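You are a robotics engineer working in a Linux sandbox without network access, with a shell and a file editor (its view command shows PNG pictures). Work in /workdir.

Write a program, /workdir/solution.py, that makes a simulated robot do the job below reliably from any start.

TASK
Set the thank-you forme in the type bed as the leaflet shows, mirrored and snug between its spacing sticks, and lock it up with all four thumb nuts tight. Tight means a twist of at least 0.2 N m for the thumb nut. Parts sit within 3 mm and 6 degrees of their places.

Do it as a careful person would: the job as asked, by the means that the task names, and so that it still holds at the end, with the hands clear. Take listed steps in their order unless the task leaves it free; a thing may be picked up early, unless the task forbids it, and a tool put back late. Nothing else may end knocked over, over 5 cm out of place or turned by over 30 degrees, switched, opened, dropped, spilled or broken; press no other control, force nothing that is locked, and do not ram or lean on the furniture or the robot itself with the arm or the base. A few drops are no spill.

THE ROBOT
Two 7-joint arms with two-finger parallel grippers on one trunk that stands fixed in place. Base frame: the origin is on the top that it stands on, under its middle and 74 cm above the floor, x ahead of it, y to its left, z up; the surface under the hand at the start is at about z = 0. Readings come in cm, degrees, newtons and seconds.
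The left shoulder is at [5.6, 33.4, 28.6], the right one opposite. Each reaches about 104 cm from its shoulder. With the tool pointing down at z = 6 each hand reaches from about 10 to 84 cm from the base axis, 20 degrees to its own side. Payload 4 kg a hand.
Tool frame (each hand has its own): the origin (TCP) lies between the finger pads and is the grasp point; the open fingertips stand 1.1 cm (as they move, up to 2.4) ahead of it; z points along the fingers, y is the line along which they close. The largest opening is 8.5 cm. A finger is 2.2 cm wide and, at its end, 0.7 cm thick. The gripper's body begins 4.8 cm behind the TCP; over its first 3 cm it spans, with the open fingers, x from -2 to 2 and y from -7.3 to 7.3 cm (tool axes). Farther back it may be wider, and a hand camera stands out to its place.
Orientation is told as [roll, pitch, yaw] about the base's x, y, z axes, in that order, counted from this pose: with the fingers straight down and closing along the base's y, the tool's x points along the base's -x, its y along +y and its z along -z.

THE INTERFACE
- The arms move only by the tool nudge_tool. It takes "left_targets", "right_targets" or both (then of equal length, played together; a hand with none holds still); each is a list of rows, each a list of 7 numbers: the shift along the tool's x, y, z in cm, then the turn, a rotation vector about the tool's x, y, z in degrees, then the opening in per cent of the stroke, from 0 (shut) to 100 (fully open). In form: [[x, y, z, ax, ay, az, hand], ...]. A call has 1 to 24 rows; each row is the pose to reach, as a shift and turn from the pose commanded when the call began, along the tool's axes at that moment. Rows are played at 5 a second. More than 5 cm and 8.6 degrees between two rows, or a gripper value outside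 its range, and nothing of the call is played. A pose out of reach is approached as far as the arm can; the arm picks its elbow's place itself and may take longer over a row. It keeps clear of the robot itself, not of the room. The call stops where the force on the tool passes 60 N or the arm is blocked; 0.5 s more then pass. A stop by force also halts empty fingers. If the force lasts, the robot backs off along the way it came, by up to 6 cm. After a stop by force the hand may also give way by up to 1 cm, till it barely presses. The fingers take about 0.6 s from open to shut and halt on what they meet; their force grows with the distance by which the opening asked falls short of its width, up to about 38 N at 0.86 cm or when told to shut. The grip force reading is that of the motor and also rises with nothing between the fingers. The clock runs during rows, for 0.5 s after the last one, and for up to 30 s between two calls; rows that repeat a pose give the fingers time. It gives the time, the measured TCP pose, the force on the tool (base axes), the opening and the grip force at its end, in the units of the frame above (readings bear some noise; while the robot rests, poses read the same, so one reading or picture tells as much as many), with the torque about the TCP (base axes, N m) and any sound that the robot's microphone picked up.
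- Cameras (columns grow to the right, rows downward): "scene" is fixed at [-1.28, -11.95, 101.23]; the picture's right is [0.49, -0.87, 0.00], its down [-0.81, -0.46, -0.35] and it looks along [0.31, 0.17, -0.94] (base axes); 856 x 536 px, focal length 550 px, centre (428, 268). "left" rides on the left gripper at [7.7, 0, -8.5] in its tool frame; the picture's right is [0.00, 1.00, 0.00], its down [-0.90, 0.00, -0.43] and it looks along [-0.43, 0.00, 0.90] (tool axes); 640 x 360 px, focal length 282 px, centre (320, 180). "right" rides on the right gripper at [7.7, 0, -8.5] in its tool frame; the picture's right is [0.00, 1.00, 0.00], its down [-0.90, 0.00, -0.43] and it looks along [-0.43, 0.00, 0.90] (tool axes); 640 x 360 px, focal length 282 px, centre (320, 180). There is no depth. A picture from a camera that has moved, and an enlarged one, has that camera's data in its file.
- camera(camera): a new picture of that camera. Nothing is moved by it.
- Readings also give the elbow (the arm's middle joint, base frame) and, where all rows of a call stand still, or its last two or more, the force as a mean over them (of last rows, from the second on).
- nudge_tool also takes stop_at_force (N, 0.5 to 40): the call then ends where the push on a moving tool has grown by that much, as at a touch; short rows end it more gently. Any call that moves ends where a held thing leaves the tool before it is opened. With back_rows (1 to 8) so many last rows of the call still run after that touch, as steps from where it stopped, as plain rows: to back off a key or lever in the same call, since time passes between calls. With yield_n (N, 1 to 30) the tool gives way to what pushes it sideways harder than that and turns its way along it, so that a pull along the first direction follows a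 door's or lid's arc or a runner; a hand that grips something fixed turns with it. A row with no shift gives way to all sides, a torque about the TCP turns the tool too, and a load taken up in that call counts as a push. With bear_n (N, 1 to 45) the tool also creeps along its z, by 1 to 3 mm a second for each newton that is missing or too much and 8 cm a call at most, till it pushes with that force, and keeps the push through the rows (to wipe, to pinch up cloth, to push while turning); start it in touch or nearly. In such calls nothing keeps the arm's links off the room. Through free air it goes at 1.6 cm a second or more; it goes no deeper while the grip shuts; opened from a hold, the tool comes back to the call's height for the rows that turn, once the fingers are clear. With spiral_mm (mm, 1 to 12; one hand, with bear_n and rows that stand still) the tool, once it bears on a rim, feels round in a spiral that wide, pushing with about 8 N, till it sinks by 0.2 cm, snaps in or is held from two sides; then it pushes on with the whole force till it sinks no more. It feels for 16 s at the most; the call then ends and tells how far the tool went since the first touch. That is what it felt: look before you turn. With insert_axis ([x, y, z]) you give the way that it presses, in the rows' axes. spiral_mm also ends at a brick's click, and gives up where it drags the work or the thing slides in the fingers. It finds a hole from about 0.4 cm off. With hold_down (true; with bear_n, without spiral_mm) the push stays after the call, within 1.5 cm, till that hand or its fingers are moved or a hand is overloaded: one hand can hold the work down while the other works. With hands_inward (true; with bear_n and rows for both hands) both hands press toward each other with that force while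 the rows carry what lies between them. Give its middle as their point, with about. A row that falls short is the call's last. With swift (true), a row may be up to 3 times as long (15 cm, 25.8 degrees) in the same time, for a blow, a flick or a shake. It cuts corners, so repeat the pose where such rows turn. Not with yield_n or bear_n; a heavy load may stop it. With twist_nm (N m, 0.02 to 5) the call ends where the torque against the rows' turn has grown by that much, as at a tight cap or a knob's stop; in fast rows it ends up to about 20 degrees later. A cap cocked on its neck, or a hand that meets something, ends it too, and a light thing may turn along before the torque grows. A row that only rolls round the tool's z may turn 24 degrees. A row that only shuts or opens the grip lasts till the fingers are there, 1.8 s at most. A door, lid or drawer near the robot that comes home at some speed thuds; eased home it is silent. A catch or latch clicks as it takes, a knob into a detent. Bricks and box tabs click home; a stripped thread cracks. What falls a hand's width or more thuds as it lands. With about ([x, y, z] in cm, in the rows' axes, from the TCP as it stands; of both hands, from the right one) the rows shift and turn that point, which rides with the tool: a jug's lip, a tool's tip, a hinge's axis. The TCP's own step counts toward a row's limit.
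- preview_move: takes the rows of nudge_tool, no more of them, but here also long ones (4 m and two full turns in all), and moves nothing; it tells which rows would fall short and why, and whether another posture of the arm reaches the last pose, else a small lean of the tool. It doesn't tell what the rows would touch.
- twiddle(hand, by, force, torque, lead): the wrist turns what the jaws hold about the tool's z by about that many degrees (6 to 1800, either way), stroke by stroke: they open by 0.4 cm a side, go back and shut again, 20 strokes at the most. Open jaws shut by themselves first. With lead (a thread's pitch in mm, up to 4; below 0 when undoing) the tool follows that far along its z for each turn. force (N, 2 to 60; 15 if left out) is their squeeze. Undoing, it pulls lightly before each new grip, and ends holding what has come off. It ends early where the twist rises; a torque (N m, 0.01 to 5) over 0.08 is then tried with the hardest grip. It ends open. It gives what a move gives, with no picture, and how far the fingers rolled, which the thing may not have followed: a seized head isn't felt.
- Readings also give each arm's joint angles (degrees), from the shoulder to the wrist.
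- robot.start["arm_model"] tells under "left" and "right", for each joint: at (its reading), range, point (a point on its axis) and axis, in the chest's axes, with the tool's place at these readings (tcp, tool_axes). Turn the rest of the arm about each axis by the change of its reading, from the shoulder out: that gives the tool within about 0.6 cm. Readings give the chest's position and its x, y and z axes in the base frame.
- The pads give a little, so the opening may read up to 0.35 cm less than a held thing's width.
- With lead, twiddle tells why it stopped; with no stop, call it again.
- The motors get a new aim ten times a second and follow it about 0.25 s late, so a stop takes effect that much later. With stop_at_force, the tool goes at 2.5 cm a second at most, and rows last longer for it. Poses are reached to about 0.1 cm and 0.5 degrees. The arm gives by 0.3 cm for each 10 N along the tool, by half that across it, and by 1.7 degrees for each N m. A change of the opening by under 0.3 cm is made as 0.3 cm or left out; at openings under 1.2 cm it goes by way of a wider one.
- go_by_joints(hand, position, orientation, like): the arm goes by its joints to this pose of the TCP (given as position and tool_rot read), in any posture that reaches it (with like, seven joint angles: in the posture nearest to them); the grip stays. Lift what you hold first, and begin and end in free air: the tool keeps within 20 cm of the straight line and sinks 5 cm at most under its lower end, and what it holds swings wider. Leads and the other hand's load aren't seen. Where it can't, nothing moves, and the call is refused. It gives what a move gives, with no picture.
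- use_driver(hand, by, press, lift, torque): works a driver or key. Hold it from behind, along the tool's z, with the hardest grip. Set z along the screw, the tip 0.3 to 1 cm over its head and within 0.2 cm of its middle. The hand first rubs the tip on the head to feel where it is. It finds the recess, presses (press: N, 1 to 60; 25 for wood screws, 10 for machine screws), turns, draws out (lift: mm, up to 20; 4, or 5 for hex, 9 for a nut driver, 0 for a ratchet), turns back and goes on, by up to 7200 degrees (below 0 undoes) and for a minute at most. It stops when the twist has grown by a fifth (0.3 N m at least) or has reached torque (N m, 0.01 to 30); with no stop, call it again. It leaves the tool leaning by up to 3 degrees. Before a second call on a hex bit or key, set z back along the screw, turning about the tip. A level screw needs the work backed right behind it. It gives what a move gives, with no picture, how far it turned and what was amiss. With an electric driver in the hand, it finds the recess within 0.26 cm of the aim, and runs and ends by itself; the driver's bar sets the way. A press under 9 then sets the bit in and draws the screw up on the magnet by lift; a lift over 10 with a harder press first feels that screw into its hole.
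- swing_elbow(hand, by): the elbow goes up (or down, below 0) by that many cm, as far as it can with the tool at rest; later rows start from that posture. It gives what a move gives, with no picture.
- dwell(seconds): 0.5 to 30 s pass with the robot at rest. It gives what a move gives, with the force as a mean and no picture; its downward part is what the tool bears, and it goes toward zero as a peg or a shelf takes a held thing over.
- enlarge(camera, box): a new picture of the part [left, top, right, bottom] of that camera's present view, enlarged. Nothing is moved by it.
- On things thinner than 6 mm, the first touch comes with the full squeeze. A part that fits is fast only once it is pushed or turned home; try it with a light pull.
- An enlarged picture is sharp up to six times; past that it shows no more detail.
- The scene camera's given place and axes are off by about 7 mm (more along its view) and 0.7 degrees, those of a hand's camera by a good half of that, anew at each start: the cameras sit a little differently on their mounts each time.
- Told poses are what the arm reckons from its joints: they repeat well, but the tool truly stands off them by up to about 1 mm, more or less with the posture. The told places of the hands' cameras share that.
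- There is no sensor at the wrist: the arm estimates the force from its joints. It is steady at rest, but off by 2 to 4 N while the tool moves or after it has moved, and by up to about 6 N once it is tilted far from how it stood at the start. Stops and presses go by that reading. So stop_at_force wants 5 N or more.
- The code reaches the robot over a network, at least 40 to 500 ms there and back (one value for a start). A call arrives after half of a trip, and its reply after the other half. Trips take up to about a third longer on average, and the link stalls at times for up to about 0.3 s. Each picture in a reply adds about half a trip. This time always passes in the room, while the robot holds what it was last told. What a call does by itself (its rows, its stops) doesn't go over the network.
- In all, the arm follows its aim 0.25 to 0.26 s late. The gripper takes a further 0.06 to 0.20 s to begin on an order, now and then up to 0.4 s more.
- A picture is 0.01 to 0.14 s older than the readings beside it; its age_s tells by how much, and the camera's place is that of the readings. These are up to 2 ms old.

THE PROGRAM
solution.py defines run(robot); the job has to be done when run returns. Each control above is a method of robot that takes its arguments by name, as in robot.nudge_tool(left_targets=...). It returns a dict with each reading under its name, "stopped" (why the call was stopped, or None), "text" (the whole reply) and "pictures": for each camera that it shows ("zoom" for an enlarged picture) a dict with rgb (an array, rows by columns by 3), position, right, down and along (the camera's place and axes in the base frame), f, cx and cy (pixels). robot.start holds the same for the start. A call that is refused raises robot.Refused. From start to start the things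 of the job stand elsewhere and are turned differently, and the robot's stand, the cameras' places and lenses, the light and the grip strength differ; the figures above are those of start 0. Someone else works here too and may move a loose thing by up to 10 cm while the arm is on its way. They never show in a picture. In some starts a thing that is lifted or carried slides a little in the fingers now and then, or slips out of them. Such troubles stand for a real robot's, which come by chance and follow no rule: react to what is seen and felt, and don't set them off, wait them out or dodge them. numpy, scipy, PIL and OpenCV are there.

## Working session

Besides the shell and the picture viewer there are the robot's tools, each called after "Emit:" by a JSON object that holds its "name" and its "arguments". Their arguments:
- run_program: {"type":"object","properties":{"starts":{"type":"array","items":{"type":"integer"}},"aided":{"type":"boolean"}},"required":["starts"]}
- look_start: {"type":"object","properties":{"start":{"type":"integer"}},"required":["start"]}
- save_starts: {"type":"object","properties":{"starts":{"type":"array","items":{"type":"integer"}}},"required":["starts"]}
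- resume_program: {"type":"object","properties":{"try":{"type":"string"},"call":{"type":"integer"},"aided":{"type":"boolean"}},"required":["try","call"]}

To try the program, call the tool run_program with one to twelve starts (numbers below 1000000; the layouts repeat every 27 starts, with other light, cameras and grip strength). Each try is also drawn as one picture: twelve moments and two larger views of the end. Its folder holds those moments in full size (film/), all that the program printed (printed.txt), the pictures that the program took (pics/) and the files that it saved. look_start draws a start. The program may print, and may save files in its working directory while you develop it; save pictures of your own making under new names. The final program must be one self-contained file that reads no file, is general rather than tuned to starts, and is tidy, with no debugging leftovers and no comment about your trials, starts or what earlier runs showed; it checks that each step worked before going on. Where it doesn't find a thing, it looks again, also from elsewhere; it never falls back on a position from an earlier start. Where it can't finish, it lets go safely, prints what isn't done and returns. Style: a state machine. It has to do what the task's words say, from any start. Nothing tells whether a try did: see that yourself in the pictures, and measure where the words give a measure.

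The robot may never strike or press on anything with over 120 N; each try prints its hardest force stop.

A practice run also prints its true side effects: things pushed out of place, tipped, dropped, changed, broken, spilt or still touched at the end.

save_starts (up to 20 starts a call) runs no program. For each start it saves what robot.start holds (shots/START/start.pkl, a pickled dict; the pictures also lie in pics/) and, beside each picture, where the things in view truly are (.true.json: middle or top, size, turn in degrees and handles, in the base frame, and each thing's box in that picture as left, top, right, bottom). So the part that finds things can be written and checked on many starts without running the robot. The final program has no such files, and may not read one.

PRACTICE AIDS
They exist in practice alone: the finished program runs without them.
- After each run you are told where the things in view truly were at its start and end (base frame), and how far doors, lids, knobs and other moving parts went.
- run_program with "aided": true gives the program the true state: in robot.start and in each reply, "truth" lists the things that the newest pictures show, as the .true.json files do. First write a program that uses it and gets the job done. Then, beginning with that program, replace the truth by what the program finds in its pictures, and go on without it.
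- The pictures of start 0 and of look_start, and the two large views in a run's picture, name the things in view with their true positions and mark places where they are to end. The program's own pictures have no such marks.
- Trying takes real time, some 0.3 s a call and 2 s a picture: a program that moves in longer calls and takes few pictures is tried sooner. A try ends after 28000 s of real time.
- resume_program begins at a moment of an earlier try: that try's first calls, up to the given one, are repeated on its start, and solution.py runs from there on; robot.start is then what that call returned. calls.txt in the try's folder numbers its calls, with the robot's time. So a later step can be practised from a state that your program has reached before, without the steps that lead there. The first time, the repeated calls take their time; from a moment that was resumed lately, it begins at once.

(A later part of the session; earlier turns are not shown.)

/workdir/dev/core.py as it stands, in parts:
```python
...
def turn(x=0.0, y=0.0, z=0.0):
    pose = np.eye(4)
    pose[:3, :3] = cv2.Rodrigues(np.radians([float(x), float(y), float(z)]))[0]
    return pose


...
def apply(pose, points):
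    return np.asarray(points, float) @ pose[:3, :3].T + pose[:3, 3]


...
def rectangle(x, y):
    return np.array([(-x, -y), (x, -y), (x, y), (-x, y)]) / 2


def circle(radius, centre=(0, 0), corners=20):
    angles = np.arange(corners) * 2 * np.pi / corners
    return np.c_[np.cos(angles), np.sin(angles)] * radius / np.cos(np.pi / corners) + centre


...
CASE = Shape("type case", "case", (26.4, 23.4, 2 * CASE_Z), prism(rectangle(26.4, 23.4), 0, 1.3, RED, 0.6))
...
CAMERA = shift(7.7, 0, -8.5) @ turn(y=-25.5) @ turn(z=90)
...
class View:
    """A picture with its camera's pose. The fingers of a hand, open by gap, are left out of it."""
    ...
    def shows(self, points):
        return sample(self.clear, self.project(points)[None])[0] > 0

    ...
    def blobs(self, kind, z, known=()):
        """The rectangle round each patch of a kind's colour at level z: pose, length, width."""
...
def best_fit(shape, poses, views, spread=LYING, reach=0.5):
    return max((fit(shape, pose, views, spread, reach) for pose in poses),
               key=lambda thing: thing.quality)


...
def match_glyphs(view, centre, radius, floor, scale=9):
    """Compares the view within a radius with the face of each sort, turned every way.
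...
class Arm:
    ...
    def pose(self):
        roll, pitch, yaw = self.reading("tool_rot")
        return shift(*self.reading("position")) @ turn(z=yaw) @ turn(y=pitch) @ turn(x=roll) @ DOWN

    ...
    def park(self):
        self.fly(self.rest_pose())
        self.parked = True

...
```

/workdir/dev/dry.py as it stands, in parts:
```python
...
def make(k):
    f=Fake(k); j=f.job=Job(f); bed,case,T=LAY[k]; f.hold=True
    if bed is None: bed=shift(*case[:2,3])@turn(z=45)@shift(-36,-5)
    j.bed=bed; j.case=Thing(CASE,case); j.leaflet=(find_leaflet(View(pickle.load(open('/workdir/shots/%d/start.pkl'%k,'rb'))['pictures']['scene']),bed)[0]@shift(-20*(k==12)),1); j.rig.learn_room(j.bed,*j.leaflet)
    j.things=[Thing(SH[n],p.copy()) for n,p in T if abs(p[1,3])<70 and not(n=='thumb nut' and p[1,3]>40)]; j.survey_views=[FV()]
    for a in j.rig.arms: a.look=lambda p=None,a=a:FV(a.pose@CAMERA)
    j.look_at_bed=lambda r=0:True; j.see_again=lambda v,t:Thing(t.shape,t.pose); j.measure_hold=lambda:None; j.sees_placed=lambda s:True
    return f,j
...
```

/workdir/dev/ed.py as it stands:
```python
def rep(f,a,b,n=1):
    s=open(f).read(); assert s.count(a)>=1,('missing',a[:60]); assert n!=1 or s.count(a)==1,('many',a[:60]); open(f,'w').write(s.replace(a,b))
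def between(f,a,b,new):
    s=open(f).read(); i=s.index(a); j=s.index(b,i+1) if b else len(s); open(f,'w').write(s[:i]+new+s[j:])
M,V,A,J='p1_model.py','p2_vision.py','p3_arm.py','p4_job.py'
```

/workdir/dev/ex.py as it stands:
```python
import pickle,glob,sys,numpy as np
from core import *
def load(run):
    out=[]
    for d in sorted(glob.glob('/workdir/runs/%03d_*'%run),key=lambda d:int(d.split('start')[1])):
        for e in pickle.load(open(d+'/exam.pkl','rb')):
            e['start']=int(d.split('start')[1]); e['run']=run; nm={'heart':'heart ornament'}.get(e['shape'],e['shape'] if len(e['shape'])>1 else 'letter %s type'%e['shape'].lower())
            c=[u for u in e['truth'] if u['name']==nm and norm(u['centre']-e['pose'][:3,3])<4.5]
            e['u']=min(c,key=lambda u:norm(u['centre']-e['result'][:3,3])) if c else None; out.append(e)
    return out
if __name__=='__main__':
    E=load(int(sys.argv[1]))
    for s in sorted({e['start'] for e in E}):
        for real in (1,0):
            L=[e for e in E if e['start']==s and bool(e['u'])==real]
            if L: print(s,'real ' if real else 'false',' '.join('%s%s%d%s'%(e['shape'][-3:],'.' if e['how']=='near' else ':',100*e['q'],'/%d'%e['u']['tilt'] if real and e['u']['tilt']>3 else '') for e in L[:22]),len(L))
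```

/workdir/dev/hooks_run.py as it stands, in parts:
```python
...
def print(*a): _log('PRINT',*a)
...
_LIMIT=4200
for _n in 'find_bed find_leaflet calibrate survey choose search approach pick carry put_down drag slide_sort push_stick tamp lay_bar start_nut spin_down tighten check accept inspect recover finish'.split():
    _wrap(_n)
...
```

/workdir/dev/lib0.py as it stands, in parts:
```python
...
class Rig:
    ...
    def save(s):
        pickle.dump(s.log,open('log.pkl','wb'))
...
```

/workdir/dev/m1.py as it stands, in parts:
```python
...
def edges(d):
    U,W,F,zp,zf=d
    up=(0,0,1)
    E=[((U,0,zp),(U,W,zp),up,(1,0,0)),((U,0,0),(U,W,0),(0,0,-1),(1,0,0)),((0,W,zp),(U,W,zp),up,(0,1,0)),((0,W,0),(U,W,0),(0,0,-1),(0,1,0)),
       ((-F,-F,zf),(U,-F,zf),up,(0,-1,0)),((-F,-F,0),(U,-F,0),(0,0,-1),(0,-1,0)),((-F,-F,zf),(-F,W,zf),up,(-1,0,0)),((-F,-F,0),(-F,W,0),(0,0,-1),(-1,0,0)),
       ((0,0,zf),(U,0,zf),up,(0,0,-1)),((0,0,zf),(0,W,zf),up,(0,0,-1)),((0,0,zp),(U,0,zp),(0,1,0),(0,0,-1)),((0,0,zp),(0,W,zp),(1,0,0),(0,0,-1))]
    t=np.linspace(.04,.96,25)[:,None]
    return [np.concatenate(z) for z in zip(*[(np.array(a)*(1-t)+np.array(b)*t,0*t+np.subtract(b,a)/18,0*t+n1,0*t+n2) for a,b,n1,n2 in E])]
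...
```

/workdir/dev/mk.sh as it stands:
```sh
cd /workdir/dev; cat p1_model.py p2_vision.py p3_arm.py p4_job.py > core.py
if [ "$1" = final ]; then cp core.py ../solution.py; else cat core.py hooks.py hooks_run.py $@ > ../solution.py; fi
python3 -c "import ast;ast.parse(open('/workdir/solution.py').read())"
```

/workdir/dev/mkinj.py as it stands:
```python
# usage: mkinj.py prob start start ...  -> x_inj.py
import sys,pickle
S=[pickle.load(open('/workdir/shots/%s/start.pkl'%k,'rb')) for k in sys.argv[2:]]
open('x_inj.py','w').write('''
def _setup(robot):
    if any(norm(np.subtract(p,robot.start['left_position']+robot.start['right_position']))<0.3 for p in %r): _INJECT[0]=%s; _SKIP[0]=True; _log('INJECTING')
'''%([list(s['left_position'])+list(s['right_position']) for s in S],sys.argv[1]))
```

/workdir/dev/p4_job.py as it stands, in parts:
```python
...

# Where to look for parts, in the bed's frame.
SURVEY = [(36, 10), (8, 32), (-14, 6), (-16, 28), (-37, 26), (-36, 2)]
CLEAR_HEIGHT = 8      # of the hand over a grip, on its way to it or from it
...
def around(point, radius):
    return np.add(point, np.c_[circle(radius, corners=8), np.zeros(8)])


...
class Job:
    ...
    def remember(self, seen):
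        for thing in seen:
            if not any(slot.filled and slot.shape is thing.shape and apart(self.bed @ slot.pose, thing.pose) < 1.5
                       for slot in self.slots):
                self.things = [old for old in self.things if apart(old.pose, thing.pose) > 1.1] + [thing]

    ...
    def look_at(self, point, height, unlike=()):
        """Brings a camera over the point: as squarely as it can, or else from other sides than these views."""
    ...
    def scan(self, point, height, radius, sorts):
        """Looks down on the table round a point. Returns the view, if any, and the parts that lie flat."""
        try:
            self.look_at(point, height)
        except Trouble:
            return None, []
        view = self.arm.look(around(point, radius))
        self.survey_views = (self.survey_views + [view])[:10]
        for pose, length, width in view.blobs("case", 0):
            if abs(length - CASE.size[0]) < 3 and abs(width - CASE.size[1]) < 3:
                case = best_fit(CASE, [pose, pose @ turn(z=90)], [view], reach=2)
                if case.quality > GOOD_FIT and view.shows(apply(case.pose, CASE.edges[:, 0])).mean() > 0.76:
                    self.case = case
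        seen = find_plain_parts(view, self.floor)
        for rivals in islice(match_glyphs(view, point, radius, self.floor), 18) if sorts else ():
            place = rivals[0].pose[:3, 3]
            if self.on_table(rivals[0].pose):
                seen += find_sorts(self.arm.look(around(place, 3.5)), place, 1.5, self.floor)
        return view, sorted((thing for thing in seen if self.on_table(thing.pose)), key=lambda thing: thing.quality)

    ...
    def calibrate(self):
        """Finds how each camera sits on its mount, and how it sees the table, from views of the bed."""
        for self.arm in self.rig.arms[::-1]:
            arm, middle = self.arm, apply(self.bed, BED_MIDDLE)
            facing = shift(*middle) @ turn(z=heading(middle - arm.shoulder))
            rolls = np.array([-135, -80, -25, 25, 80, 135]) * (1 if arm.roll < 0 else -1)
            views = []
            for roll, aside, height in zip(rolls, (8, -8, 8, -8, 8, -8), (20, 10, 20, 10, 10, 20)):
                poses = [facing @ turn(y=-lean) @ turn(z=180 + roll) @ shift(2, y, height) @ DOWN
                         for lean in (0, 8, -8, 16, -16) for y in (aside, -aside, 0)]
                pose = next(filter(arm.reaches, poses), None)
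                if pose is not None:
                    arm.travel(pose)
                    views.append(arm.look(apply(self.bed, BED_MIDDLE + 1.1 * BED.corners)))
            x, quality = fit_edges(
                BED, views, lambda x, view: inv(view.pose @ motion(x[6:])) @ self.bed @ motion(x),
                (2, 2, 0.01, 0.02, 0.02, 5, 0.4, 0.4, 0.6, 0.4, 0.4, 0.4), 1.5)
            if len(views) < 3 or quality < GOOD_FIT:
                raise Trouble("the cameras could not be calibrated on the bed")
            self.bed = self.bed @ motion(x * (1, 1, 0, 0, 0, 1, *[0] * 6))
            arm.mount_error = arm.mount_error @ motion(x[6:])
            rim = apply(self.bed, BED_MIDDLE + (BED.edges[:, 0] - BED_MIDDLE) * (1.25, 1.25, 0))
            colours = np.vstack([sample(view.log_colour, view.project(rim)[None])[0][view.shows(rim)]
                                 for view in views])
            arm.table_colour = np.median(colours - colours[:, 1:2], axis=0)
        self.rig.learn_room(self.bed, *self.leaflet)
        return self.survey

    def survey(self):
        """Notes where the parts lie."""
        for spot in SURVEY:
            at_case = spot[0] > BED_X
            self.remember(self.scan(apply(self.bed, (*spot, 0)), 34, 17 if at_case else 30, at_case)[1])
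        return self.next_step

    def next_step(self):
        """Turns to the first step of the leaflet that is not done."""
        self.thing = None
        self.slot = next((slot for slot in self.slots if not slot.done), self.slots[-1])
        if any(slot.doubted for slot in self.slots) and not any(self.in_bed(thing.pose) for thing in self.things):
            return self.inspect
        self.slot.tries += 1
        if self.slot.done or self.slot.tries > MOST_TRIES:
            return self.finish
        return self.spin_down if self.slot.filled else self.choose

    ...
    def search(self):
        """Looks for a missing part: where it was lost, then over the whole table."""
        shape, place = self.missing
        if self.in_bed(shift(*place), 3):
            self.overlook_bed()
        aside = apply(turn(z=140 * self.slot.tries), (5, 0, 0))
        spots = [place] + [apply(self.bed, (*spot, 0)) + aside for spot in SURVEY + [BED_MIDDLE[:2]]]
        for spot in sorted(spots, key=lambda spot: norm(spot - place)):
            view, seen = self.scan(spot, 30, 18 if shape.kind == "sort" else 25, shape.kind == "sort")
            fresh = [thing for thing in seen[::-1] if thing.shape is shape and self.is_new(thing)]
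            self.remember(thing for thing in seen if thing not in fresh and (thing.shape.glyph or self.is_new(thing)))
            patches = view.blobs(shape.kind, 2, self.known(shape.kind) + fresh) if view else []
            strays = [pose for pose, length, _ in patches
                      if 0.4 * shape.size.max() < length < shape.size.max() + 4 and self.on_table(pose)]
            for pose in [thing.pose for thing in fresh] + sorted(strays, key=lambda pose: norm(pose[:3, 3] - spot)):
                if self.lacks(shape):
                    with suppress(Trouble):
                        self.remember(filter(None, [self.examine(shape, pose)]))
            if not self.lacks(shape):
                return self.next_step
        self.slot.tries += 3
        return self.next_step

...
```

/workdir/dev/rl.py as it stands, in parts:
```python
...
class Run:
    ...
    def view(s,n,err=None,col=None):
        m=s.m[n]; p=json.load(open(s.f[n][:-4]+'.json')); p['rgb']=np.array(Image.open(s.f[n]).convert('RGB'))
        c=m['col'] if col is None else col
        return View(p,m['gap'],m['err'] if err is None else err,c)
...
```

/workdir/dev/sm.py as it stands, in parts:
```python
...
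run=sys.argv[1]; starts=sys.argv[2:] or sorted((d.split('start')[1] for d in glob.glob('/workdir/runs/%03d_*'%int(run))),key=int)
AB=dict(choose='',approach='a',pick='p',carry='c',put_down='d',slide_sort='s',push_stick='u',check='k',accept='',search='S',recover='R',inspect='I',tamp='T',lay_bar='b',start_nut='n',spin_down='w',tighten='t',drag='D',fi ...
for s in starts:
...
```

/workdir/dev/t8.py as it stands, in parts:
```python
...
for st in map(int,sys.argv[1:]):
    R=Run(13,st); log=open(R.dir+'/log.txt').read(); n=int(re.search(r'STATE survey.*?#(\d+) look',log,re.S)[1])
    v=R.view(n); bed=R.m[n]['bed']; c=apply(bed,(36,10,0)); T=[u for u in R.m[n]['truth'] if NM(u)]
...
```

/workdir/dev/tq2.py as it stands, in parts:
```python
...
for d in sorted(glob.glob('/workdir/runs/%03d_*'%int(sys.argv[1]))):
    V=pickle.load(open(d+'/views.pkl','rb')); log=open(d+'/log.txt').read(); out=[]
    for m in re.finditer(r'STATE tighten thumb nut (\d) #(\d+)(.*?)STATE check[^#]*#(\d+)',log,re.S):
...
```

Emit:
{"name": "run_program", "arguments": {"starts": [33,34,35,38,14,17,18,7], "aided": true}}

```text
start 33: the program ran to its end; ended at 141 s after 117 calls; force stops 0; side effects: none; picture: runs/020_start33/film.png
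truly, at the start (base frame, cm): spacing stick middle [17.5, 17.2, 0.7], turned -106.0 degrees; letter t type middle [53.6, 44.9, 1.7], turned -135.0 degrees; letter h type middle [67.0, 48.6, 1.7], turned 45.0 degrees; letter a type middle [44.4, 45.6, 1.7], turned -132.0 degrees; letter n type middle [52.9, 54.1, 1.7], turned -135.0 degrees; letter k type middle [54.4, 35.7, 1.7], turned 43.0 degrees; spacing stick middle [23.9, 12.2, 0.7], turned -150.0 degrees; heart ornament middle [62.1, 53.5, 1.7], turned -139.0 degrees; letter y type middle [62.8, 44.3, 1.7], turned -135.0 degrees; letter o type middle [48.6, 49.8, 1.7], turned -133.0 degrees; letter u type middle [49.4, 40.7, 1.7], turned 45.0 degrees; heart ornament middle [57.1, 58.4, 1.7], turned 49.0 degrees; spacing stick middle [30.0, 5.0, 0.7], turned 58.0 degrees; lock bar middle [25.8, 31.2, 0.7], turned 75.0 degrees; lock bar middle [36.9, -6.5, 0.7], turned -95.0 degrees; thumb nut middle [8.7, 10.4, 0.8], turned -135.0 degrees
truly, at the end (base frame, cm): spacing stick middle [17.5, 17.2, 0.7], turned -106.0 degrees; letter t type middle [53.6, 44.9, 1.7], turned -135.0 degrees; letter h type middle [67.0, 48.6, 1.7], turned 45.0 degrees; letter a type middle [44.4, 45.6, 1.7], turned -132.0 degrees; letter n type middle [52.9, 54.1, 1.7], turned -135.0 degrees; letter k type middle [54.4, 35.7, 1.7], turned 43.0 degrees; spacing stick middle [23.9, 12.2, 0.7], turned -150.0 degrees; heart ornament middle [62.1, 53.5, 1.7], turned -139.0 degrees; letter y type middle [62.8, 44.3, 1.7], turned -135.0 degrees; letter u type middle [49.4, 40.7, 1.7], turned 45.0 degrees; heart ornament middle [57.1, 58.4, 1.7], turned 49.0 degrees; spacing stick middle [30.0, 5.0, 0.7], turned 58.0 degrees;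 lock bar middle [25.8, 31.2, 0.7], turned 75.0 degrees; lock bar middle [36.9, -6.5, 0.7], turned -95.0 degrees; thumb nut middle [8.7, 10.4, 0.8], turned -135.0 degrees; thumb nut middle [15.1, -8.4, 0.8], turned 140.0 degrees

start 34: the program ran to its end; ended at 130 s after 114 calls; force stops 0; side effects: none; picture: runs/020_start34/film.png
truly, at the start (base frame, cm): spacing stick middle [24.4, 26.4, 0.7], turned -127.0 degrees; letter t type middle [68.3, 43.7, 1.7], turned -127.0 degrees; letter h type middle [81.1, 49.1, 1.7], turned 53.0 degrees; letter a type middle [59.1, 43.1, 1.7], turned -124.0 degrees; letter n type middle [66.4, 52.7, 1.7], turned -127.0 degrees; letter k type middle [70.3, 34.7, 1.7], turned 51.0 degrees; spacing stick middle [24.9, 18.7, 0.7], turned -131.0 degrees; heart ornament middle [75.6, 53.3, 1.7], turned -131.0 degrees; letter y type middle [77.5, 44.3, 1.7], turned -127.0 degrees; letter o type middle [62.7, 47.9, 1.7], turned -125.0 degrees; letter u type middle [64.7, 38.9, 1.7], turned 53.0 degrees; heart ornament middle [70.0, 57.5, 1.7], turned 57.0 degrees; spacing stick middle [30.3, 14.4, 0.7], turned -131.0 degrees; lock bar middle [41.7, 12.4, 0.7], turned -70.0 degrees; lock bar middle [36.8, -2.7, 0.7], turned 34.0 degrees; thumb nut middle [17.2, 25.6, 0.8], turned -129.0 degrees
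truly, at the end (base frame, cm): spacing stick middle [24.4, 26.4, 0.7], turned -127.0 degrees; letter t type middle [68.3, 43.7, 1.7], turned -127.0 degrees; letter h type middle [81.1, 49.1, 1.7], turned 53.0 degrees; letter a type middle [59.1, 43.1, 1.7], turned -124.0 degrees; letter n type middle [66.4, 52.7, 1.7], turned -127.0 degrees; letter k type middle [70.3, 34.7, 1.7], turned 51.0 degrees; spacing stick middle [24.9, 18.7, 0.7], turned -131.0 degrees; heart ornament middle [75.6, 53.3, 1.7], turned -131.0 degrees; letter y type middle [77.5, 44.3, 1.7], turned -127.0 degrees; letter o type middle [62.7, 47.9, 1.7], turned -125.0 degrees; letter u type middle [64.7, 38.9, 1.7], turned 53.0 degrees; heart ornament middle [70.0, 57.5, 1.7], turned 57.0 degrees; spacing stick middle [30.3, 14.4, 0.7], turned -131.0 degrees; lock bar middle [41.7, 12.4, 0.7], turned -70.0 degrees; lock bar middle [36.8, -2.7, 0.7], turned 34.0 degrees; thumb nut middle [17.2, 25.6, 0.8], turned -129.0 degrees

start 35: the program ran to its end; ended at 162 s after 128 calls; force stops 0; side effects: none; picture: runs/020_start35/film.png
truly, at the start (base frame, cm): spacing stick middle [12.7, -12.0, 0.7], turned -97.0 degrees; letter t type middle [35.4, 28.0, 1.7], turned -70.0 degrees; letter h type middle [37.9, 41.6, 1.7], turned 110.0 degrees; letter a type middle [30.8, 19.9, 1.7], turned -67.0 degrees; letter n type middle [26.8, 31.2, 1.7], turned -70.0 degrees; letter k type middle [44.0, 24.7, 1.7], turned 108.0 degrees; spacing stick middle [23.3, -19.4, 0.7], turned -83.0 degrees; heart ornament middle [31.3, 39.3, 1.7], turned -74.0 degrees; letter y type middle [39.9, 36.0, 1.7], turned -70.0 degrees; letter o type middle [28.8, 25.6, 1.7], turned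 -68.0 degrees; letter u type middle [37.4, 22.3, 1.7], turned 110.0 degrees; heart ornament middle [24.7, 36.9, 1.7], turned 114.0 degrees; spacing stick middle [28.1, -25.3, 0.7], turned -80.0 degrees; lock bar middle [37.9, -18.8, 0.7], turned -131.0 degrees; lock bar middle [0.0, -15.4, 0.7], turned 119.0 degrees; thumb nut middle [22.3, -36.3, 0.8], turned -52.0 degrees
truly, at the end (base frame, cm): spacing stick middle [12.7, -12.0, 0.7], turned -97.0 degrees; letter t type middle [35.4, 28.0, 1.7], turned -70.0 degrees; letter h type middle [37.9, 41.6, 1.7], turned 110.0 degrees; letter a type middle [30.8, 19.9, 1.7], turned -67.0 degrees; letter n type middle [26.8, 31.2, 1.7], turned -70.0 degrees; letter k type middle [44.0, 24.7, 1.7], turned 108.0 degrees; spacing stick middle [23.3, -19.4, 0.7], turned -83.0 degrees; heart ornament middle [31.3, 39.3, 1.7], turned -74.0 degrees; letter y type middle [39.9, 36.0, 1.7], turned -70.0 degrees; letter o type middle [28.8, 25.6, 1.7], turned -68.0 degrees; letter u type middle [37.4, 22.3, 1.7], turned 110.0 degrees; heart ornament middle [24.7, 36.9, 1.7], turned 114.0 degrees; spacing stick middle [28.1, -25.3, 0.7], turned -80.0 degrees; lock bar middle [37.9, -18.8, 0.7], turned -131.0 degrees; lock bar middle [0.0, -15.4, 0.7], turned 119.0 degrees; thumb nut middle [22.3, -36.3, 0.8], turned -52.0 degrees

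start 38: the program ran to its end; ended at 139 s after 117 calls; force stops 0; side effects: none; picture: runs/020_start38/film.png
truly, at the start (base frame, cm): spacing stick middle [16.6, 18.1, 0.7], turned -175.0 degrees; letter t type middle [51.9, 42.9, 1.7], turned -154.0 degrees; letter h type middle [65.7, 42.0, 1.7], turned 26.0 degrees; letter a type middle [43.4, 46.5, 1.7], turned -151.0 degrees; letter n type middle [54.1, 51.9, 1.7], turned -154.0 degrees; letter k type middle [49.6, 34.0, 1.7], turned 24.0 degrees; spacing stick middle [17.2, 5.9, 0.7], turned -153.0 degrees; heart ornament middle [62.6, 48.3, 1.7], turned -158.0 degrees; letter y type middle [60.3, 39.3, 1.7], turned -154.0 degrees; letter o type middle [48.7, 49.2, 1.7], turned -152.0 degrees; letter u type middle [46.5, 40.3, 1.7], turned 26.0 degrees; heart ornament middle [59.5, 54.6, 1.7], turned 30.0 degrees; spacing stick middle [23.9, 3.2, 0.7], turned -126.0 degrees; lock bar middle [29.8, -2.8, 0.7], turned -156.0 degrees; lock bar middle [6.2, -18.2, 0.7], turned 137.0 degrees; thumb nut middle [7.7, -8.4, 0.8], turned 144.0 degrees
truly, at the end (base frame, cm): spacing stick middle [16.6, 18.1, 0.7], turned -175.0 degrees; letter t type middle [51.9, 42.9, 1.7], turned -154.0 degrees; letter h type middle [65.7, 42.0, 1.7], turned 26.0 degrees; letter a type middle [43.4, 46.5, 1.7], turned -151.0 degrees; letter n type middle [54.1, 51.9, 1.7], turned -154.0 degrees; letter k type middle [49.6, 34.0, 1.7], turned 24.0 degrees; spacing stick middle [17.2, 5.9, 0.7], turned -153.0 degrees; heart ornament middle [62.6, 48.3, 1.7], turned -158.0 degrees; letter y type middle [60.3, 39.3, 1.7], turned -154.0 degrees; letter o type middle [48.7, 49.2, 1.7], turned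 -152.0 degrees; letter u type middle [46.5, 40.3, 1.7], turned 26.0 degrees; heart ornament middle [59.5, 54.6, 1.7], turned 30.0 degrees; spacing stick middle [23.9, 3.2, 0.7], turned -126.0 degrees; lock bar middle [29.8, -2.8, 0.7], turned -156.0 degrees; lock bar middle [6.2, -18.2, 0.7], turned 137.0 degrees; thumb nut middle [7.7, -8.4, 0.8], turned 144.0 degrees

start 14: the program ran to its end; ended at 144 s after 116 calls; force stops 0; side effects: none; picture: runs/020_start14/film.png
truly, at the start (base frame, cm): spacing stick middle [16.3, 29.1, 0.7], turned -158.0 degrees; letter t type middle [51.1, 50.4, 1.7], turned -142.0 degrees; letter h type middle [64.9, 52.2, 1.7], turned 38.0 degrees; letter a type middle [42.1, 52.2, 1.7], turned -139.0 degrees; letter n type middle [51.6, 59.6, 1.7], turned -142.0 degrees; letter k type middle [50.7, 41.1, 1.7], turned 36.0 degrees; spacing stick middle [17.2, 19.6, 0.7], turned -125.0 degrees; heart ornament middle [60.6, 57.7, 1.7], turned -146.0 degrees; letter y type middle [60.1, 48.5, 1.7], turned -142.0 degrees; letter o type middle [46.8, 55.9, 1.7], turned -140.0 degrees; letter u type middle [46.4, 46.7, 1.7], turned 38.0 degrees; heart ornament middle [56.3, 63.2, 1.7], turned 42.0 degrees; spacing stick middle [21.4, 12.8, 0.7], turned -131.0 degrees; lock bar middle [34.7, 1.8, 0.7], turned 45.0 degrees; lock bar middle [33.2, 36.9, 0.7], turned -65.0 degrees; thumb nut middle [11.5, -7.5, 0.8], turned -130.0 degrees
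truly, at the end (base frame, cm): spacing stick middle [16.3, 29.1, 0.7], turned -158.0 degrees; letter t type middle [51.1, 50.4, 1.7], turned -142.0 degrees; letter h type middle [64.9, 52.2, 1.7], turned 38.0 degrees; letter a type middle [42.1, 52.2, 1.7], turned -139.0 degrees; letter n type middle [51.6, 59.6, 1.7], turned -142.0 degrees; letter k type middle [50.7, 41.1, 1.7], turned 36.0 degrees; spacing stick middle [17.2, 19.6, 0.7], turned -125.0 degrees; heart ornament middle [60.6, 57.7, 1.7], turned -146.0 degrees; letter y type middle [60.1, 48.5, 1.7], turned -142.0 degrees; letter o type middle [46.8, 55.9, 1.7], turned -140.0 degrees; letter u type middle [46.4, 46.7, 1.7], turned 38.0 degrees; heart ornament middle [56.3, 63.2, 1.7], turned 42.0 degrees; spacing stick middle [21.4, 12.8, 0.7], turned -131.0 degrees; lock bar middle [34.7, 1.8, 0.7], turned 45.0 degrees; lock bar middle [33.2, 36.9, 0.7], turned -65.0 degrees; thumb nut middle [11.5, -7.5, 0.8], turned -130.0 degrees

start 17: the program ran to its end; ended at 166 s after 130 calls; force stops 0; side effects: none; picture: runs/020_start17/film.png
truly, at the start (base frame, cm): spacing stick middle [18.2, -18.2, 0.7], turned -126.0 degrees; letter t type middle [36.9, 29.8, 1.7], turned -94.0 degrees; letter h type middle [44.8, 41.2, 1.7], turned 86.0 degrees; letter a type middle [29.4, 24.3, 1.7], turned -91.0 degrees; letter n type middle [30.4, 36.3, 1.7], turned -94.0 degrees; letter k type middle [43.4, 23.2, 1.7], turned 84.0 degrees; spacing stick middle [25.2, -27.2, 0.7], turned -94.0 degrees; heart ornament middle [37.8, 41.7, 1.7], turned -98.0 degrees; letter y type middle [44.3, 35.2, 1.7], turned -94.0 degrees; letter o type middle [29.9, 30.3, 1.7], turned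 -92.0 degrees; letter u type middle [36.4, 23.8, 1.7], turned 86.0 degrees; heart ornament middle [30.8, 42.3, 1.7], turned 90.0 degrees; spacing stick middle [30.6, -21.1, 0.7], turned -73.0 degrees; lock bar middle [40.6, -19.0, 0.7], turned -131.0 degrees; lock bar middle [54.0, -33.9, 0.7], turned -11.0 degrees; thumb nut middle [14.6, -34.8, 0.8], turned -59.0 degrees
truly, at the end (base frame, cm): spacing stick middle [18.2, -18.2, 0.7], turned -126.0 degrees; letter t type middle [36.9, 29.8, 1.7], turned -94.0 degrees; letter h type middle [44.8, 41.2, 1.7], turned 86.0 degrees; letter a type middle [29.4, 24.3, 1.7], turned -91.0 degrees; letter n type middle [30.4, 36.3, 1.7], turned -94.0 degrees; letter k type middle [43.4, 23.2, 1.7], turned 84.0 degrees; spacing stick middle [25.2, -27.2, 0.7], turned -94.0 degrees; heart ornament middle [37.8, 41.7, 1.7], turned -98.0 degrees; letter y type middle [44.3, 35.2, 1.7], turned -94.0 degrees; letter o type middle [29.9, 30.3, 1.7], turned -92.0 degrees; letter u type middle [36.4, 23.8, 1.7], turned 86.0 degrees; heart ornament middle [30.8, 42.3, 1.7], turned 90.0 degrees; spacing stick middle [30.6, -21.1, 0.7], turned -73.0 degrees; lock bar middle [40.6, -19.0, 0.7], turned -131.0 degrees; lock bar middle [54.0, -33.9, 0.7], turned -11.0 degrees; thumb nut middle [14.6, -34.8, 0.8], turned -59.0 degrees

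start 18: the program ran to its end; ended at 148 s after 122 calls; force stops 0; side effects: none; picture: runs/020_start18/film.png
truly, at the start (base frame, cm): spacing stick middle [20.5, -17.3, 0.7], turned -60.0 degrees; letter t type middle [38.6, 30.9, 1.7], turned -88.0 degrees; letter h type middle [45.2, 43.1, 1.7], turned 92.0 degrees; letter a type middle [31.7, 24.7, 1.7], turned -85.0 degrees; letter n type middle [31.4, 36.7, 1.7], turned -88.0 degrees; letter k type middle [45.7, 25.1, 1.7], turned 90.0 degrees; spacing stick middle [40.1, -13.8, 0.7], turned -75.0 degrees; heart ornament middle [38.2, 42.9, 1.7], turned -92.0 degrees; letter y type middle [45.4, 37.1, 1.7], turned -88.0 degrees; letter o type middle [31.6, 30.7, 1.7], turned -86.0 degrees; letter u type middle [38.7, 24.9, 1.7], turned 92.0 degrees; heart ornament middle [31.2, 42.7, 1.7], turned 96.0 degrees; spacing stick middle [33.7, -17.0, 0.7], turned -79.0 degrees; lock bar middle [47.3, -16.3, 0.7], turned -82.0 degrees; lock bar middle [38.9, -45.3, 0.7], turned 71.0 degrees; thumb nut middle [18.4, -32.7, 0.8], turned 159.0 degrees
truly, at the end (base frame, cm): spacing stick middle [20.5, -17.3, 0.7], turned -60.0 degrees; letter t type middle [38.6, 30.9, 1.7], turned -88.0 degrees; letter h type middle [45.2, 43.1, 1.7], turned 92.0 degrees; letter a type middle [31.7, 24.7, 1.7], turned -85.0 degrees; letter n type middle [31.4, 36.7, 1.7], turned -88.0 degrees; letter k type middle [45.7, 25.1, 1.7], turned 90.0 degrees; spacing stick middle [40.1, -13.8, 0.7], turned -75.0 degrees; heart ornament middle [38.2, 42.9, 1.7], turned -92.0 degrees; letter y type middle [45.4, 37.1, 1.7], turned -88.0 degrees; letter o type middle [31.6, 30.7, 1.7], turned -86.0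 degrees; letter u type middle [38.7, 24.9, 1.7], turned 92.0 degrees; heart ornament middle [31.2, 42.7, 1.7], turned 96.0 degrees; spacing stick middle [33.7, -17.0, 0.7], turned -79.0 degrees; lock bar middle [47.3, -16.3, 0.7], turned -82.0 degrees; lock bar middle [38.9, -45.3, 0.7], turned 71.0 degrees; thumb nut middle [18.4, -32.7, 0.8], turned 159.0 degrees

start 7: the program ran to its end; ended at 128 s after 115 calls; force stops 0; side effects: none; picture: runs/020_start7/film.png
truly, at the start (base frame, cm): spacing stick middle [24.4, 26.4, 0.7], turned -127.0 degrees; letter t type middle [68.3, 43.7, 1.7], turned -127.0 degrees; letter h type middle [81.1, 49.1, 1.7], turned 53.0 degrees; letter a type middle [59.1, 43.1, 1.7], turned -124.0 degrees; letter n type middle [66.4, 52.7, 1.7], turned -127.0 degrees; letter k type middle [70.3, 34.7, 1.7], turned 51.0 degrees; spacing stick middle [24.9, 18.7, 0.7], turned -131.0 degrees; heart ornament middle [75.6, 53.3, 1.7], turned -131.0 degrees; letter y type middle [77.5, 44.3, 1.7], turned -127.0 degrees; letter o type middle [62.7, 47.9, 1.7], turned -125.0 degrees; letter u type middle [64.7, 38.9, 1.7], turned 53.0 degrees; heart ornament middle [70.0, 57.5, 1.7], turned 57.0 degrees; spacing stick middle [30.3, 14.4, 0.7], turned -131.0 degrees; lock bar middle [41.7, 12.4, 0.7], turned -70.0 degrees; lock bar middle [36.8, -2.7, 0.7], turned 34.0 degrees; thumb nut middle [17.2, 25.6, 0.8], turned -129.0 degrees
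truly, at the end (base frame, cm): spacing stick middle [24.4, 26.4, 0.7], turned -127.0 degrees; letter t type middle [68.3, 43.7, 1.7], turned -127.0 degrees; letter h type middle [81.1, 49.1, 1.7], turned 53.0 degrees; letter a type middle [59.1, 43.1, 1.7], turned -124.0 degrees; letter n type middle [66.4, 52.7, 1.7], turned -127.0 degrees; letter k type middle [70.3, 34.7, 1.7], turned 51.0 degrees; spacing stick middle [24.9, 18.7, 0.7], turned -131.0 degrees; heart ornament middle [75.6, 53.3, 1.7], turned -131.0 degrees; letter y type middle [77.5, 44.3, 1.7], turned -127.0 degrees; letter o type middle [62.7, 47.9, 1.7], turned -125.0 degrees; letter u type middle [64.7, 38.9, 1.7], turned 53.0 degrees; heart ornament middle [70.0, 57.5, 1.7], turned 57.0 degrees; spacing stick middle [30.3, 14.4, 0.7], turned -131.0 degrees; lock bar middle [41.7, 12.4, 0.7], turned -70.0 degrees; lock bar middle [36.8, -2.7, 0.7], turned 34.0 degrees; thumb nut middle [17.2, 25.6, 0.8], turned -129.0 degrees
```

```bash
cd /workdir/dev; cat > t17.py <<'EOF'
from exv import *
import re,sys,time,core
from multiprocessing import Pool
def one(st):
    R=Run(20,st); log=open(R.dir+'/log.txt').read()
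    n0=int(re.search(r'STATE survey.*?#(\d+) look',log,re.S)[1]); ns=[n0]+[int(x) for x in re.findall(r'rescan (\d+)',log)]
    res=[]
    for k,n in enumerate(ns):
        v=R.view(n); bed=R.m[n]['bed']; pt=apply(bed,(*SURVEY[0],0))+(apply(turn(z=140*k),(5,0,0)) if k else 0)
        T=[u for u in R.m[n]['truth'] if 'type' in u['name'] and 'letter' in u['name'] or 'heart' in u['name']]
        M=list(match_glyphs(v,pt,18 if k else 17,lambda p:0.5))
        out=[]
        for u in T:
            hit=[(i,r[0].quality) for i,r in enumerate(M) if norm(r[0].pose[:2,3]-u['centre'][:2])<1.2]
            vis=v.shows(around(np.array([*u['centre'][:2],2.5]),1.4)).all()
            if not hit or hit[0][0]>=18: out.append('%s:%s'%(u['name'].replace('letter ','')[:2],'miss' if vis and not hit else hit if hit else 'hid'))
        res.append('#%d n%d %s'%(n,len(M),out))
    found=re.search(r"found (\[.*\])",log)[1]
    return '%d survey %d rescans %s\n   '%(st,len(re.findall(r"'[A-Z]'|heart",found)),[len(re.findall(r"'[A-Z]'|he",x)) for x in re.findall(r'rescan \d+ (.*)',log)])+' | '.join(res)
with Pool(4) as p: print('\n'.join(p.map(one,[33,34,35,38,14,17,18,7])))
EOF
OMP_NUM_THREADS=1 python3 t17.py
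```

```text
33 survey 11 rescans [13, 9]
   #44 n38 ['n :hid'] | #81 n38 ['n :hid'] | #101 n34 ['t :hid', 'a :hid', 'n :hid', 'o :hid']
34 survey 11 rescans [9, 13]
   #40 n33 ['h :hid'] | #76 n27 ['h :hid', 'he:hid', 'y :hid'] | #96 n35 ['h :hid']
35 survey 11 rescans [12, 10]
   #52 n30 ['h :hid'] | #90 n42 [] | #110 n26 ['h :hid', 'he:hid', 'y :hid', 'he:hid']
38 survey 11 rescans [12, 7]
   #43 n25 ['a :hid'] | #80 n25 [] | #100 n25 ['a :miss', 'n :miss', 'k :hid', 'o :miss']
14 survey 10 rescans [13, 10]
   #41 n30 ['n :hid', 'o :hid'] | #78 n34 [] | #98 n28 ['t :hid', 'a :hid', 'n :miss', 'o :hid']
17 survey 10 rescans [12, 7]
   #51 n30 ['h :hid'] | #92 n37 ['k :[(31, np.float32(0.6661453))]'] | #112 n26 ['h :hid', 'n :hid', 'he:hid', 'he:hid']
18 survey 11 rescans [14, 10]
   #46 n29 [] | #84 n34 ['k :hid'] | #104 n29 ['h :hid', 'he:hid', 'he:hid']
7 survey 11 rescans [12, 13]
   #40 n31 ['h :hid'] | #77 n25 ['h :hid', 'he:hid', 'y :hid'] | #97 n30 ['h :hid']
```

```bash
cd /workdir/dev; python3 - <<'EOF'
from exv import *
T=[]
for st,n in [(33,44),(34,40),(38,100),(18,46)]:
    R=Run(20,st); v=R.view(n); im=v.rgb.astype(np.uint8).copy(); im[v.clear==0]//=2
    T.append(cv2.resize(im,(600,338)))
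save(np.vstack([np.hstack(T[:2]),np.hstack(T[2:])]),'a.png')
EOF
grep -c "rescan" ../runs/020_start18/log.txt; grep -m1 found ../runs/020_start18/log.txt | cut -c1-200
```

```text
2
 case (38.51 33.92 0.01 y91.6 t0.0) found ['A', 'E', 'K', 'N', 'O', 'R', 'T', 'U', 'Y', 'b nut', 'b nut', 'b nut', 'b nut', 'heart', 'heart', 'k bar', 'k bar', 'stick', 'stick', 'stick']
```

View /workdir/v/a.png

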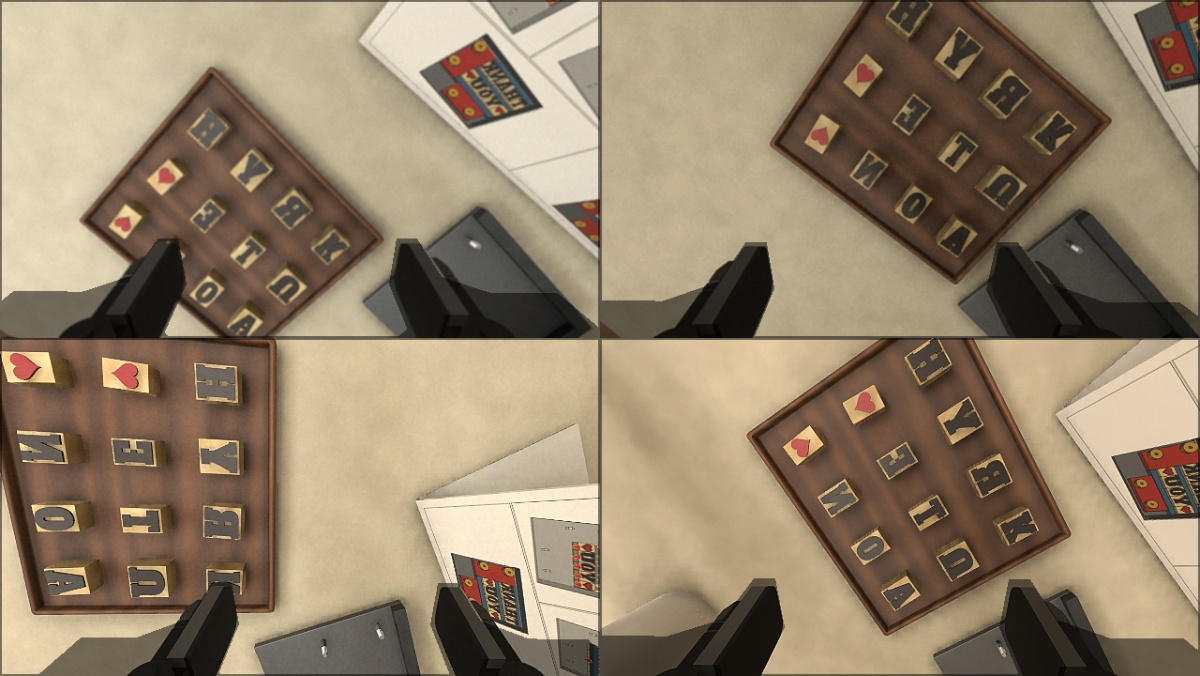

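```bash
cd /workdir/dev; grep -l "case None" ../runs/01[49]_*/log.txt ../runs/020_*/log.txt; python3 - <<'EOF'
from ed import *
rep(J,'''        for spot in sorted(spots, key=lambda spot: norm(spot - place)):
''','''        if shape.kind == "sort" and self.case:
            spots += [apply(self.case.pose, (*quarter, 0)) for quarter in rectangle(*CASE.size[:2] / 2)]
        for spot in sorted(spots, key=lambda spot: norm(spot - place)):
''')
rep(J,'''"""Looks for a missing part: where it was lost, then over the whole table."""''','''"""Looks for a missing part: where it was lost, then over the case and the whole table."""''')
EOF
sh mk.sh; cat > t18.py <<'EOF'
from dry import *
from multiprocessing import Pool
def one(k):
    f,j=make(k); out=[]
    for a in j.rig.arms: a.park()
    S=[t for t in j.things if t.shape.kind=='sort']; cnt=np.zeros(len(S),int)
    for q in rectangle(*CASE.size[:2]/2):
        p=apply(j.case.pose,(*q,0))
        try: j.look_at(p,30)
        except Trouble: out.append('noreach'); continue
        cam=j.arm.pose@CAMERA
        v=View(dict(position=cam[:3,3],right=cam[:3,0],down=cam[:3,1],along=cam[:3,2],f=282,cx=320,cy=180,rgb=np.zeros((360,640,3))),8.5)
        for i,t in enumerate(S):
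            if v.shows(around(t.pose[:3,3]+(0,0,1),2.6)).all() and norm(t.pose[:2,3]-p[:2])<14: cnt[i]+=1
    return '%d:%s%s'%(k,''.join(map(str,cnt)),out or '')
with Pool(4) as p: print(*p.map(one,range(20)))
EOF
OMP_NUM_THREADS=1 python3 t18.py
```

```text
../runs/014_start17/log.txt
../runs/020_start17/log.txt
0:421222322234 1:321222322133 2:321222332133 3:322312232233 4:322223322232 5:3223222322 6:421222332243 7:421222332233 8:4223223322 9:4212223322 10:3223122322 11:3223222322 12:3223222322 13:3223223322 14:4222223322 15:3212223322 16:4222223221 17:4222223221 18:4222223221 19:4222223222
```

```bash
cd /workdir/dev; python3 - <<'EOF'
from exv import *
R=Run(20,17); T=[]
for n in (51,92,112):
    v=R.view(n); im=v.rgb.astype(np.uint8).copy(); im[v.clear==0]//=2
    T.append(cv2.resize(im,(420,236)))
    for pose,l,w in v.blobs('case',0):
        if l>15:
            c=best_fit(CASE,[pose,pose@turn(z=90)],[v],reach=2); print(n,round(l,1),round(w,1),round(c.quality,2),v.shows(apply(c.pose,CASE.edges[:,0])).mean().round(2))
save(np.hstack(T),'a.png')
EOF
grep -E " case |STATE (search|pick T)" ../runs/014_start17/log.txt | cut -c1-60 | head; grep -m3 "seen T" ../runs/014_start17/log.txt; python3 - <<'EOF'
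import pickle,numpy as np
L=pickle.load(open('/workdir/dev/lay.pkl','rb'))
print([ (np.linalg.inv(b)@c)[:2,3].round().astype(int).tolist() for b,c,_ in (L[k] for k in range(20)) if b is not None])
EOF
```

```text
51 27.3 24.2 0.99 0.75
92 27.4 24.4 0.98 0.75
112 24.3 18.9 0.51 0.66
 case None found ['A', 'E', 'K', 'N', 'O', 'R', 'T', 'U', 'Y
STATE pick T in line 1 #120 real 175
STATE pick T in line 1 #134 real 196
STATE search H in line 1 #141 real 205
 case (37.05 32.68 -0.01 y85.6 t0.0) found ['A', 'E', 'H', '
STATE search foot lock bar #492 real 751
 case (37.05 32.68 -0.01 y85.6 t0.0) found ['E', 'R', 'b nut
 seen T (36.81 29.43 1.17 y85.7 t0.0) q0.56 ~t type d(-0.09 -0.37 -0.53) y-0 tilt0
 seen T (37.07 -6.82 2.13 y90.6 t0.0) q0.84 ~t type d(-0.13 -0.02 -0.07) y1 tilt0
[[37, 13], [36, 9], [38, 16], [39, 8], [40, 13], [39, 15], [36, 20], [36, 5], [40, 7], [34, 8], [40, 13], [39, 19], [35, 13], [39, 21], [38, 13], [37, 9], [40, 5], [38, 8], [38, 11]]
```

View /workdir/v/a.png

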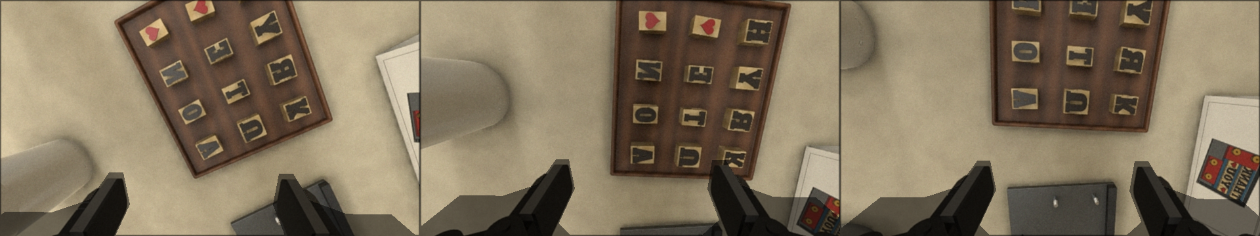

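```bash
cd /workdir/dev; python3 - <<'EOF'
from ed import *
between(J,"        return self.survey\n","    def next_step",'''        return self.find_case

    def find_case(self):
        """Locates the type case, and reads the sorts in it."""
        for spot in [SURVEY[0], *circle(8, SURVEY[0], corners=4), *SURVEY[1:]]:
            self.remember(self.scan(apply(self.bed, (*spot, 0)), 34, 24, False)[1])
            if self.case:
                self.remember(self.scan(self.case.pose[:3, 3], 34, 16, True)[1])
                break
        return self.survey

    def survey(self):
        """Notes where the other parts lie."""
        for spot in SURVEY[1:]:
            self.remember(self.scan(apply(self.bed, (*spot, 0)), 34, 30, False)[1])
        return self.next_step

''')
rep(J,"# Where to look for parts, in the bed's frame.\nSURVEY = [(36, 10),","# Where to look for parts, in the bed's frame: beside it, then before it and on its other side.\nSURVEY = [(38, 12),")
rep(J,"(self.survey_views + [view])[:10]","(self.survey_views + [view])[:14]")
rep('hooks_run.py',"calibrate survey","calibrate find_case survey")
rep('sm.py',"find_leaflet='',","find_leaflet='',find_case='',")
EOF
sh mk.sh; grep -n "SURVEY" p4_job.py; python3 dry.py 9 | cut -c1-120
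cat > t19.py <<'EOF'
from dry import *
from multiprocessing import Pool
def one(k):
    f,j=make(k); out=[]
    for a in j.rig.arms: a.park()
    S=[t for t in j.things if t.shape.kind=='sort']
    def view(p):
        j.look_at(p,34); cam=j.arm.pose@CAMERA
        return View(dict(position=cam[:3,3],right=cam[:3,0],down=cam[:3,1],along=cam[:3,2],f=282,cx=320,cy=180,rgb=np.zeros((360,640,3))),8.5)
    for spot in [SURVEY[0],*circle(8,SURVEY[0],corners=4)]:
        try: out.append('%d'%(100*view(apply(j.bed,(*spot,0))).shows(apply(j.case.pose,CASE.edges[:,0])).mean()))
        except Trouble: out.append('-')
    v=view(j.case.pose[:3,3])
    return '%d: %s hid%d'%(k,' '.join(out),sum(not v.shows(around(t.pose[:3,3]+(0,0,1),2.2)).all() for t in S))
with Pool(4) as p: print(*p.map(one,range(20)),sep=' | ')
EOF
OMP_NUM_THREADS=1 python3 t19.py
```

```text
120:SURVEY = [(38, 12), (8, 32), (-14, 6), (-16, 28), (-37, 26), (-36, 2)]
607:        for spot in [SURVEY[0], *circle(8, SURVEY[0], corners=4), *SURVEY[1:]]:
616:        for spot in SURVEY[1:]:
665:        spots = [place] + [apply(self.bed, (*spot, 0)) + aside for spot in SURVEY + [BED_MIDDLE[:2]]]
9 [6, 6] rows 2986 minc 1.8@125 up 0.16@4 t14 park [33.0, -43.0] H:l15 art:l5 Y:l5 ick:l5
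0: 91 91 93 59 70 hid0 | 1: 94 82 95 78 92 hid0 | 2: 94 86 88 64 83 hid0 | 3: 96 87 76 60 92 hid1 | 4: 93 70 67 61 91 hid0 | 5: 94 89 85 72 84 hid0 | 6: 89 76 95 87 70 hid0 | 7: 95 85 82 63 98 hid0 | 8: 90 66 56 57 96 hid0 | 9: 92 50 94 74 87 hid0 | 10: 88 90 73 65 87 hid1 | 11: 92 81 95 60 75 hid0 | 12: 91 82 87 60 92 hid0 | 13: 90 60 67 75 88 hid0 | 14: 89 79 96 62 63 hid0 | 15: 100 87 87 83 93 hid0 | 16: 100 91 92 60 77 hid1 | 17: 89 72 59 52 96 hid0 | 18: 97 90 94 59 80 hid2 | 19: 100 88 85 68 68 hid0
```

```bash
cd /workdir/dev; python3 mkinj.py 0.4 3 4 8 11; sh mk.sh x_inj.py; mkdir -p old21; cp p?_*.py old21/; tail -3 ../solution.py | cut -c1-150
```

```text
def _setup(robot):
    if any(norm(np.subtract(p,robot.start['left_position']+robot.start['right_position']))<0.3 for p in [[45.66, 58.33, 26.0, 37.14, 5.73, 26.99], [42
```

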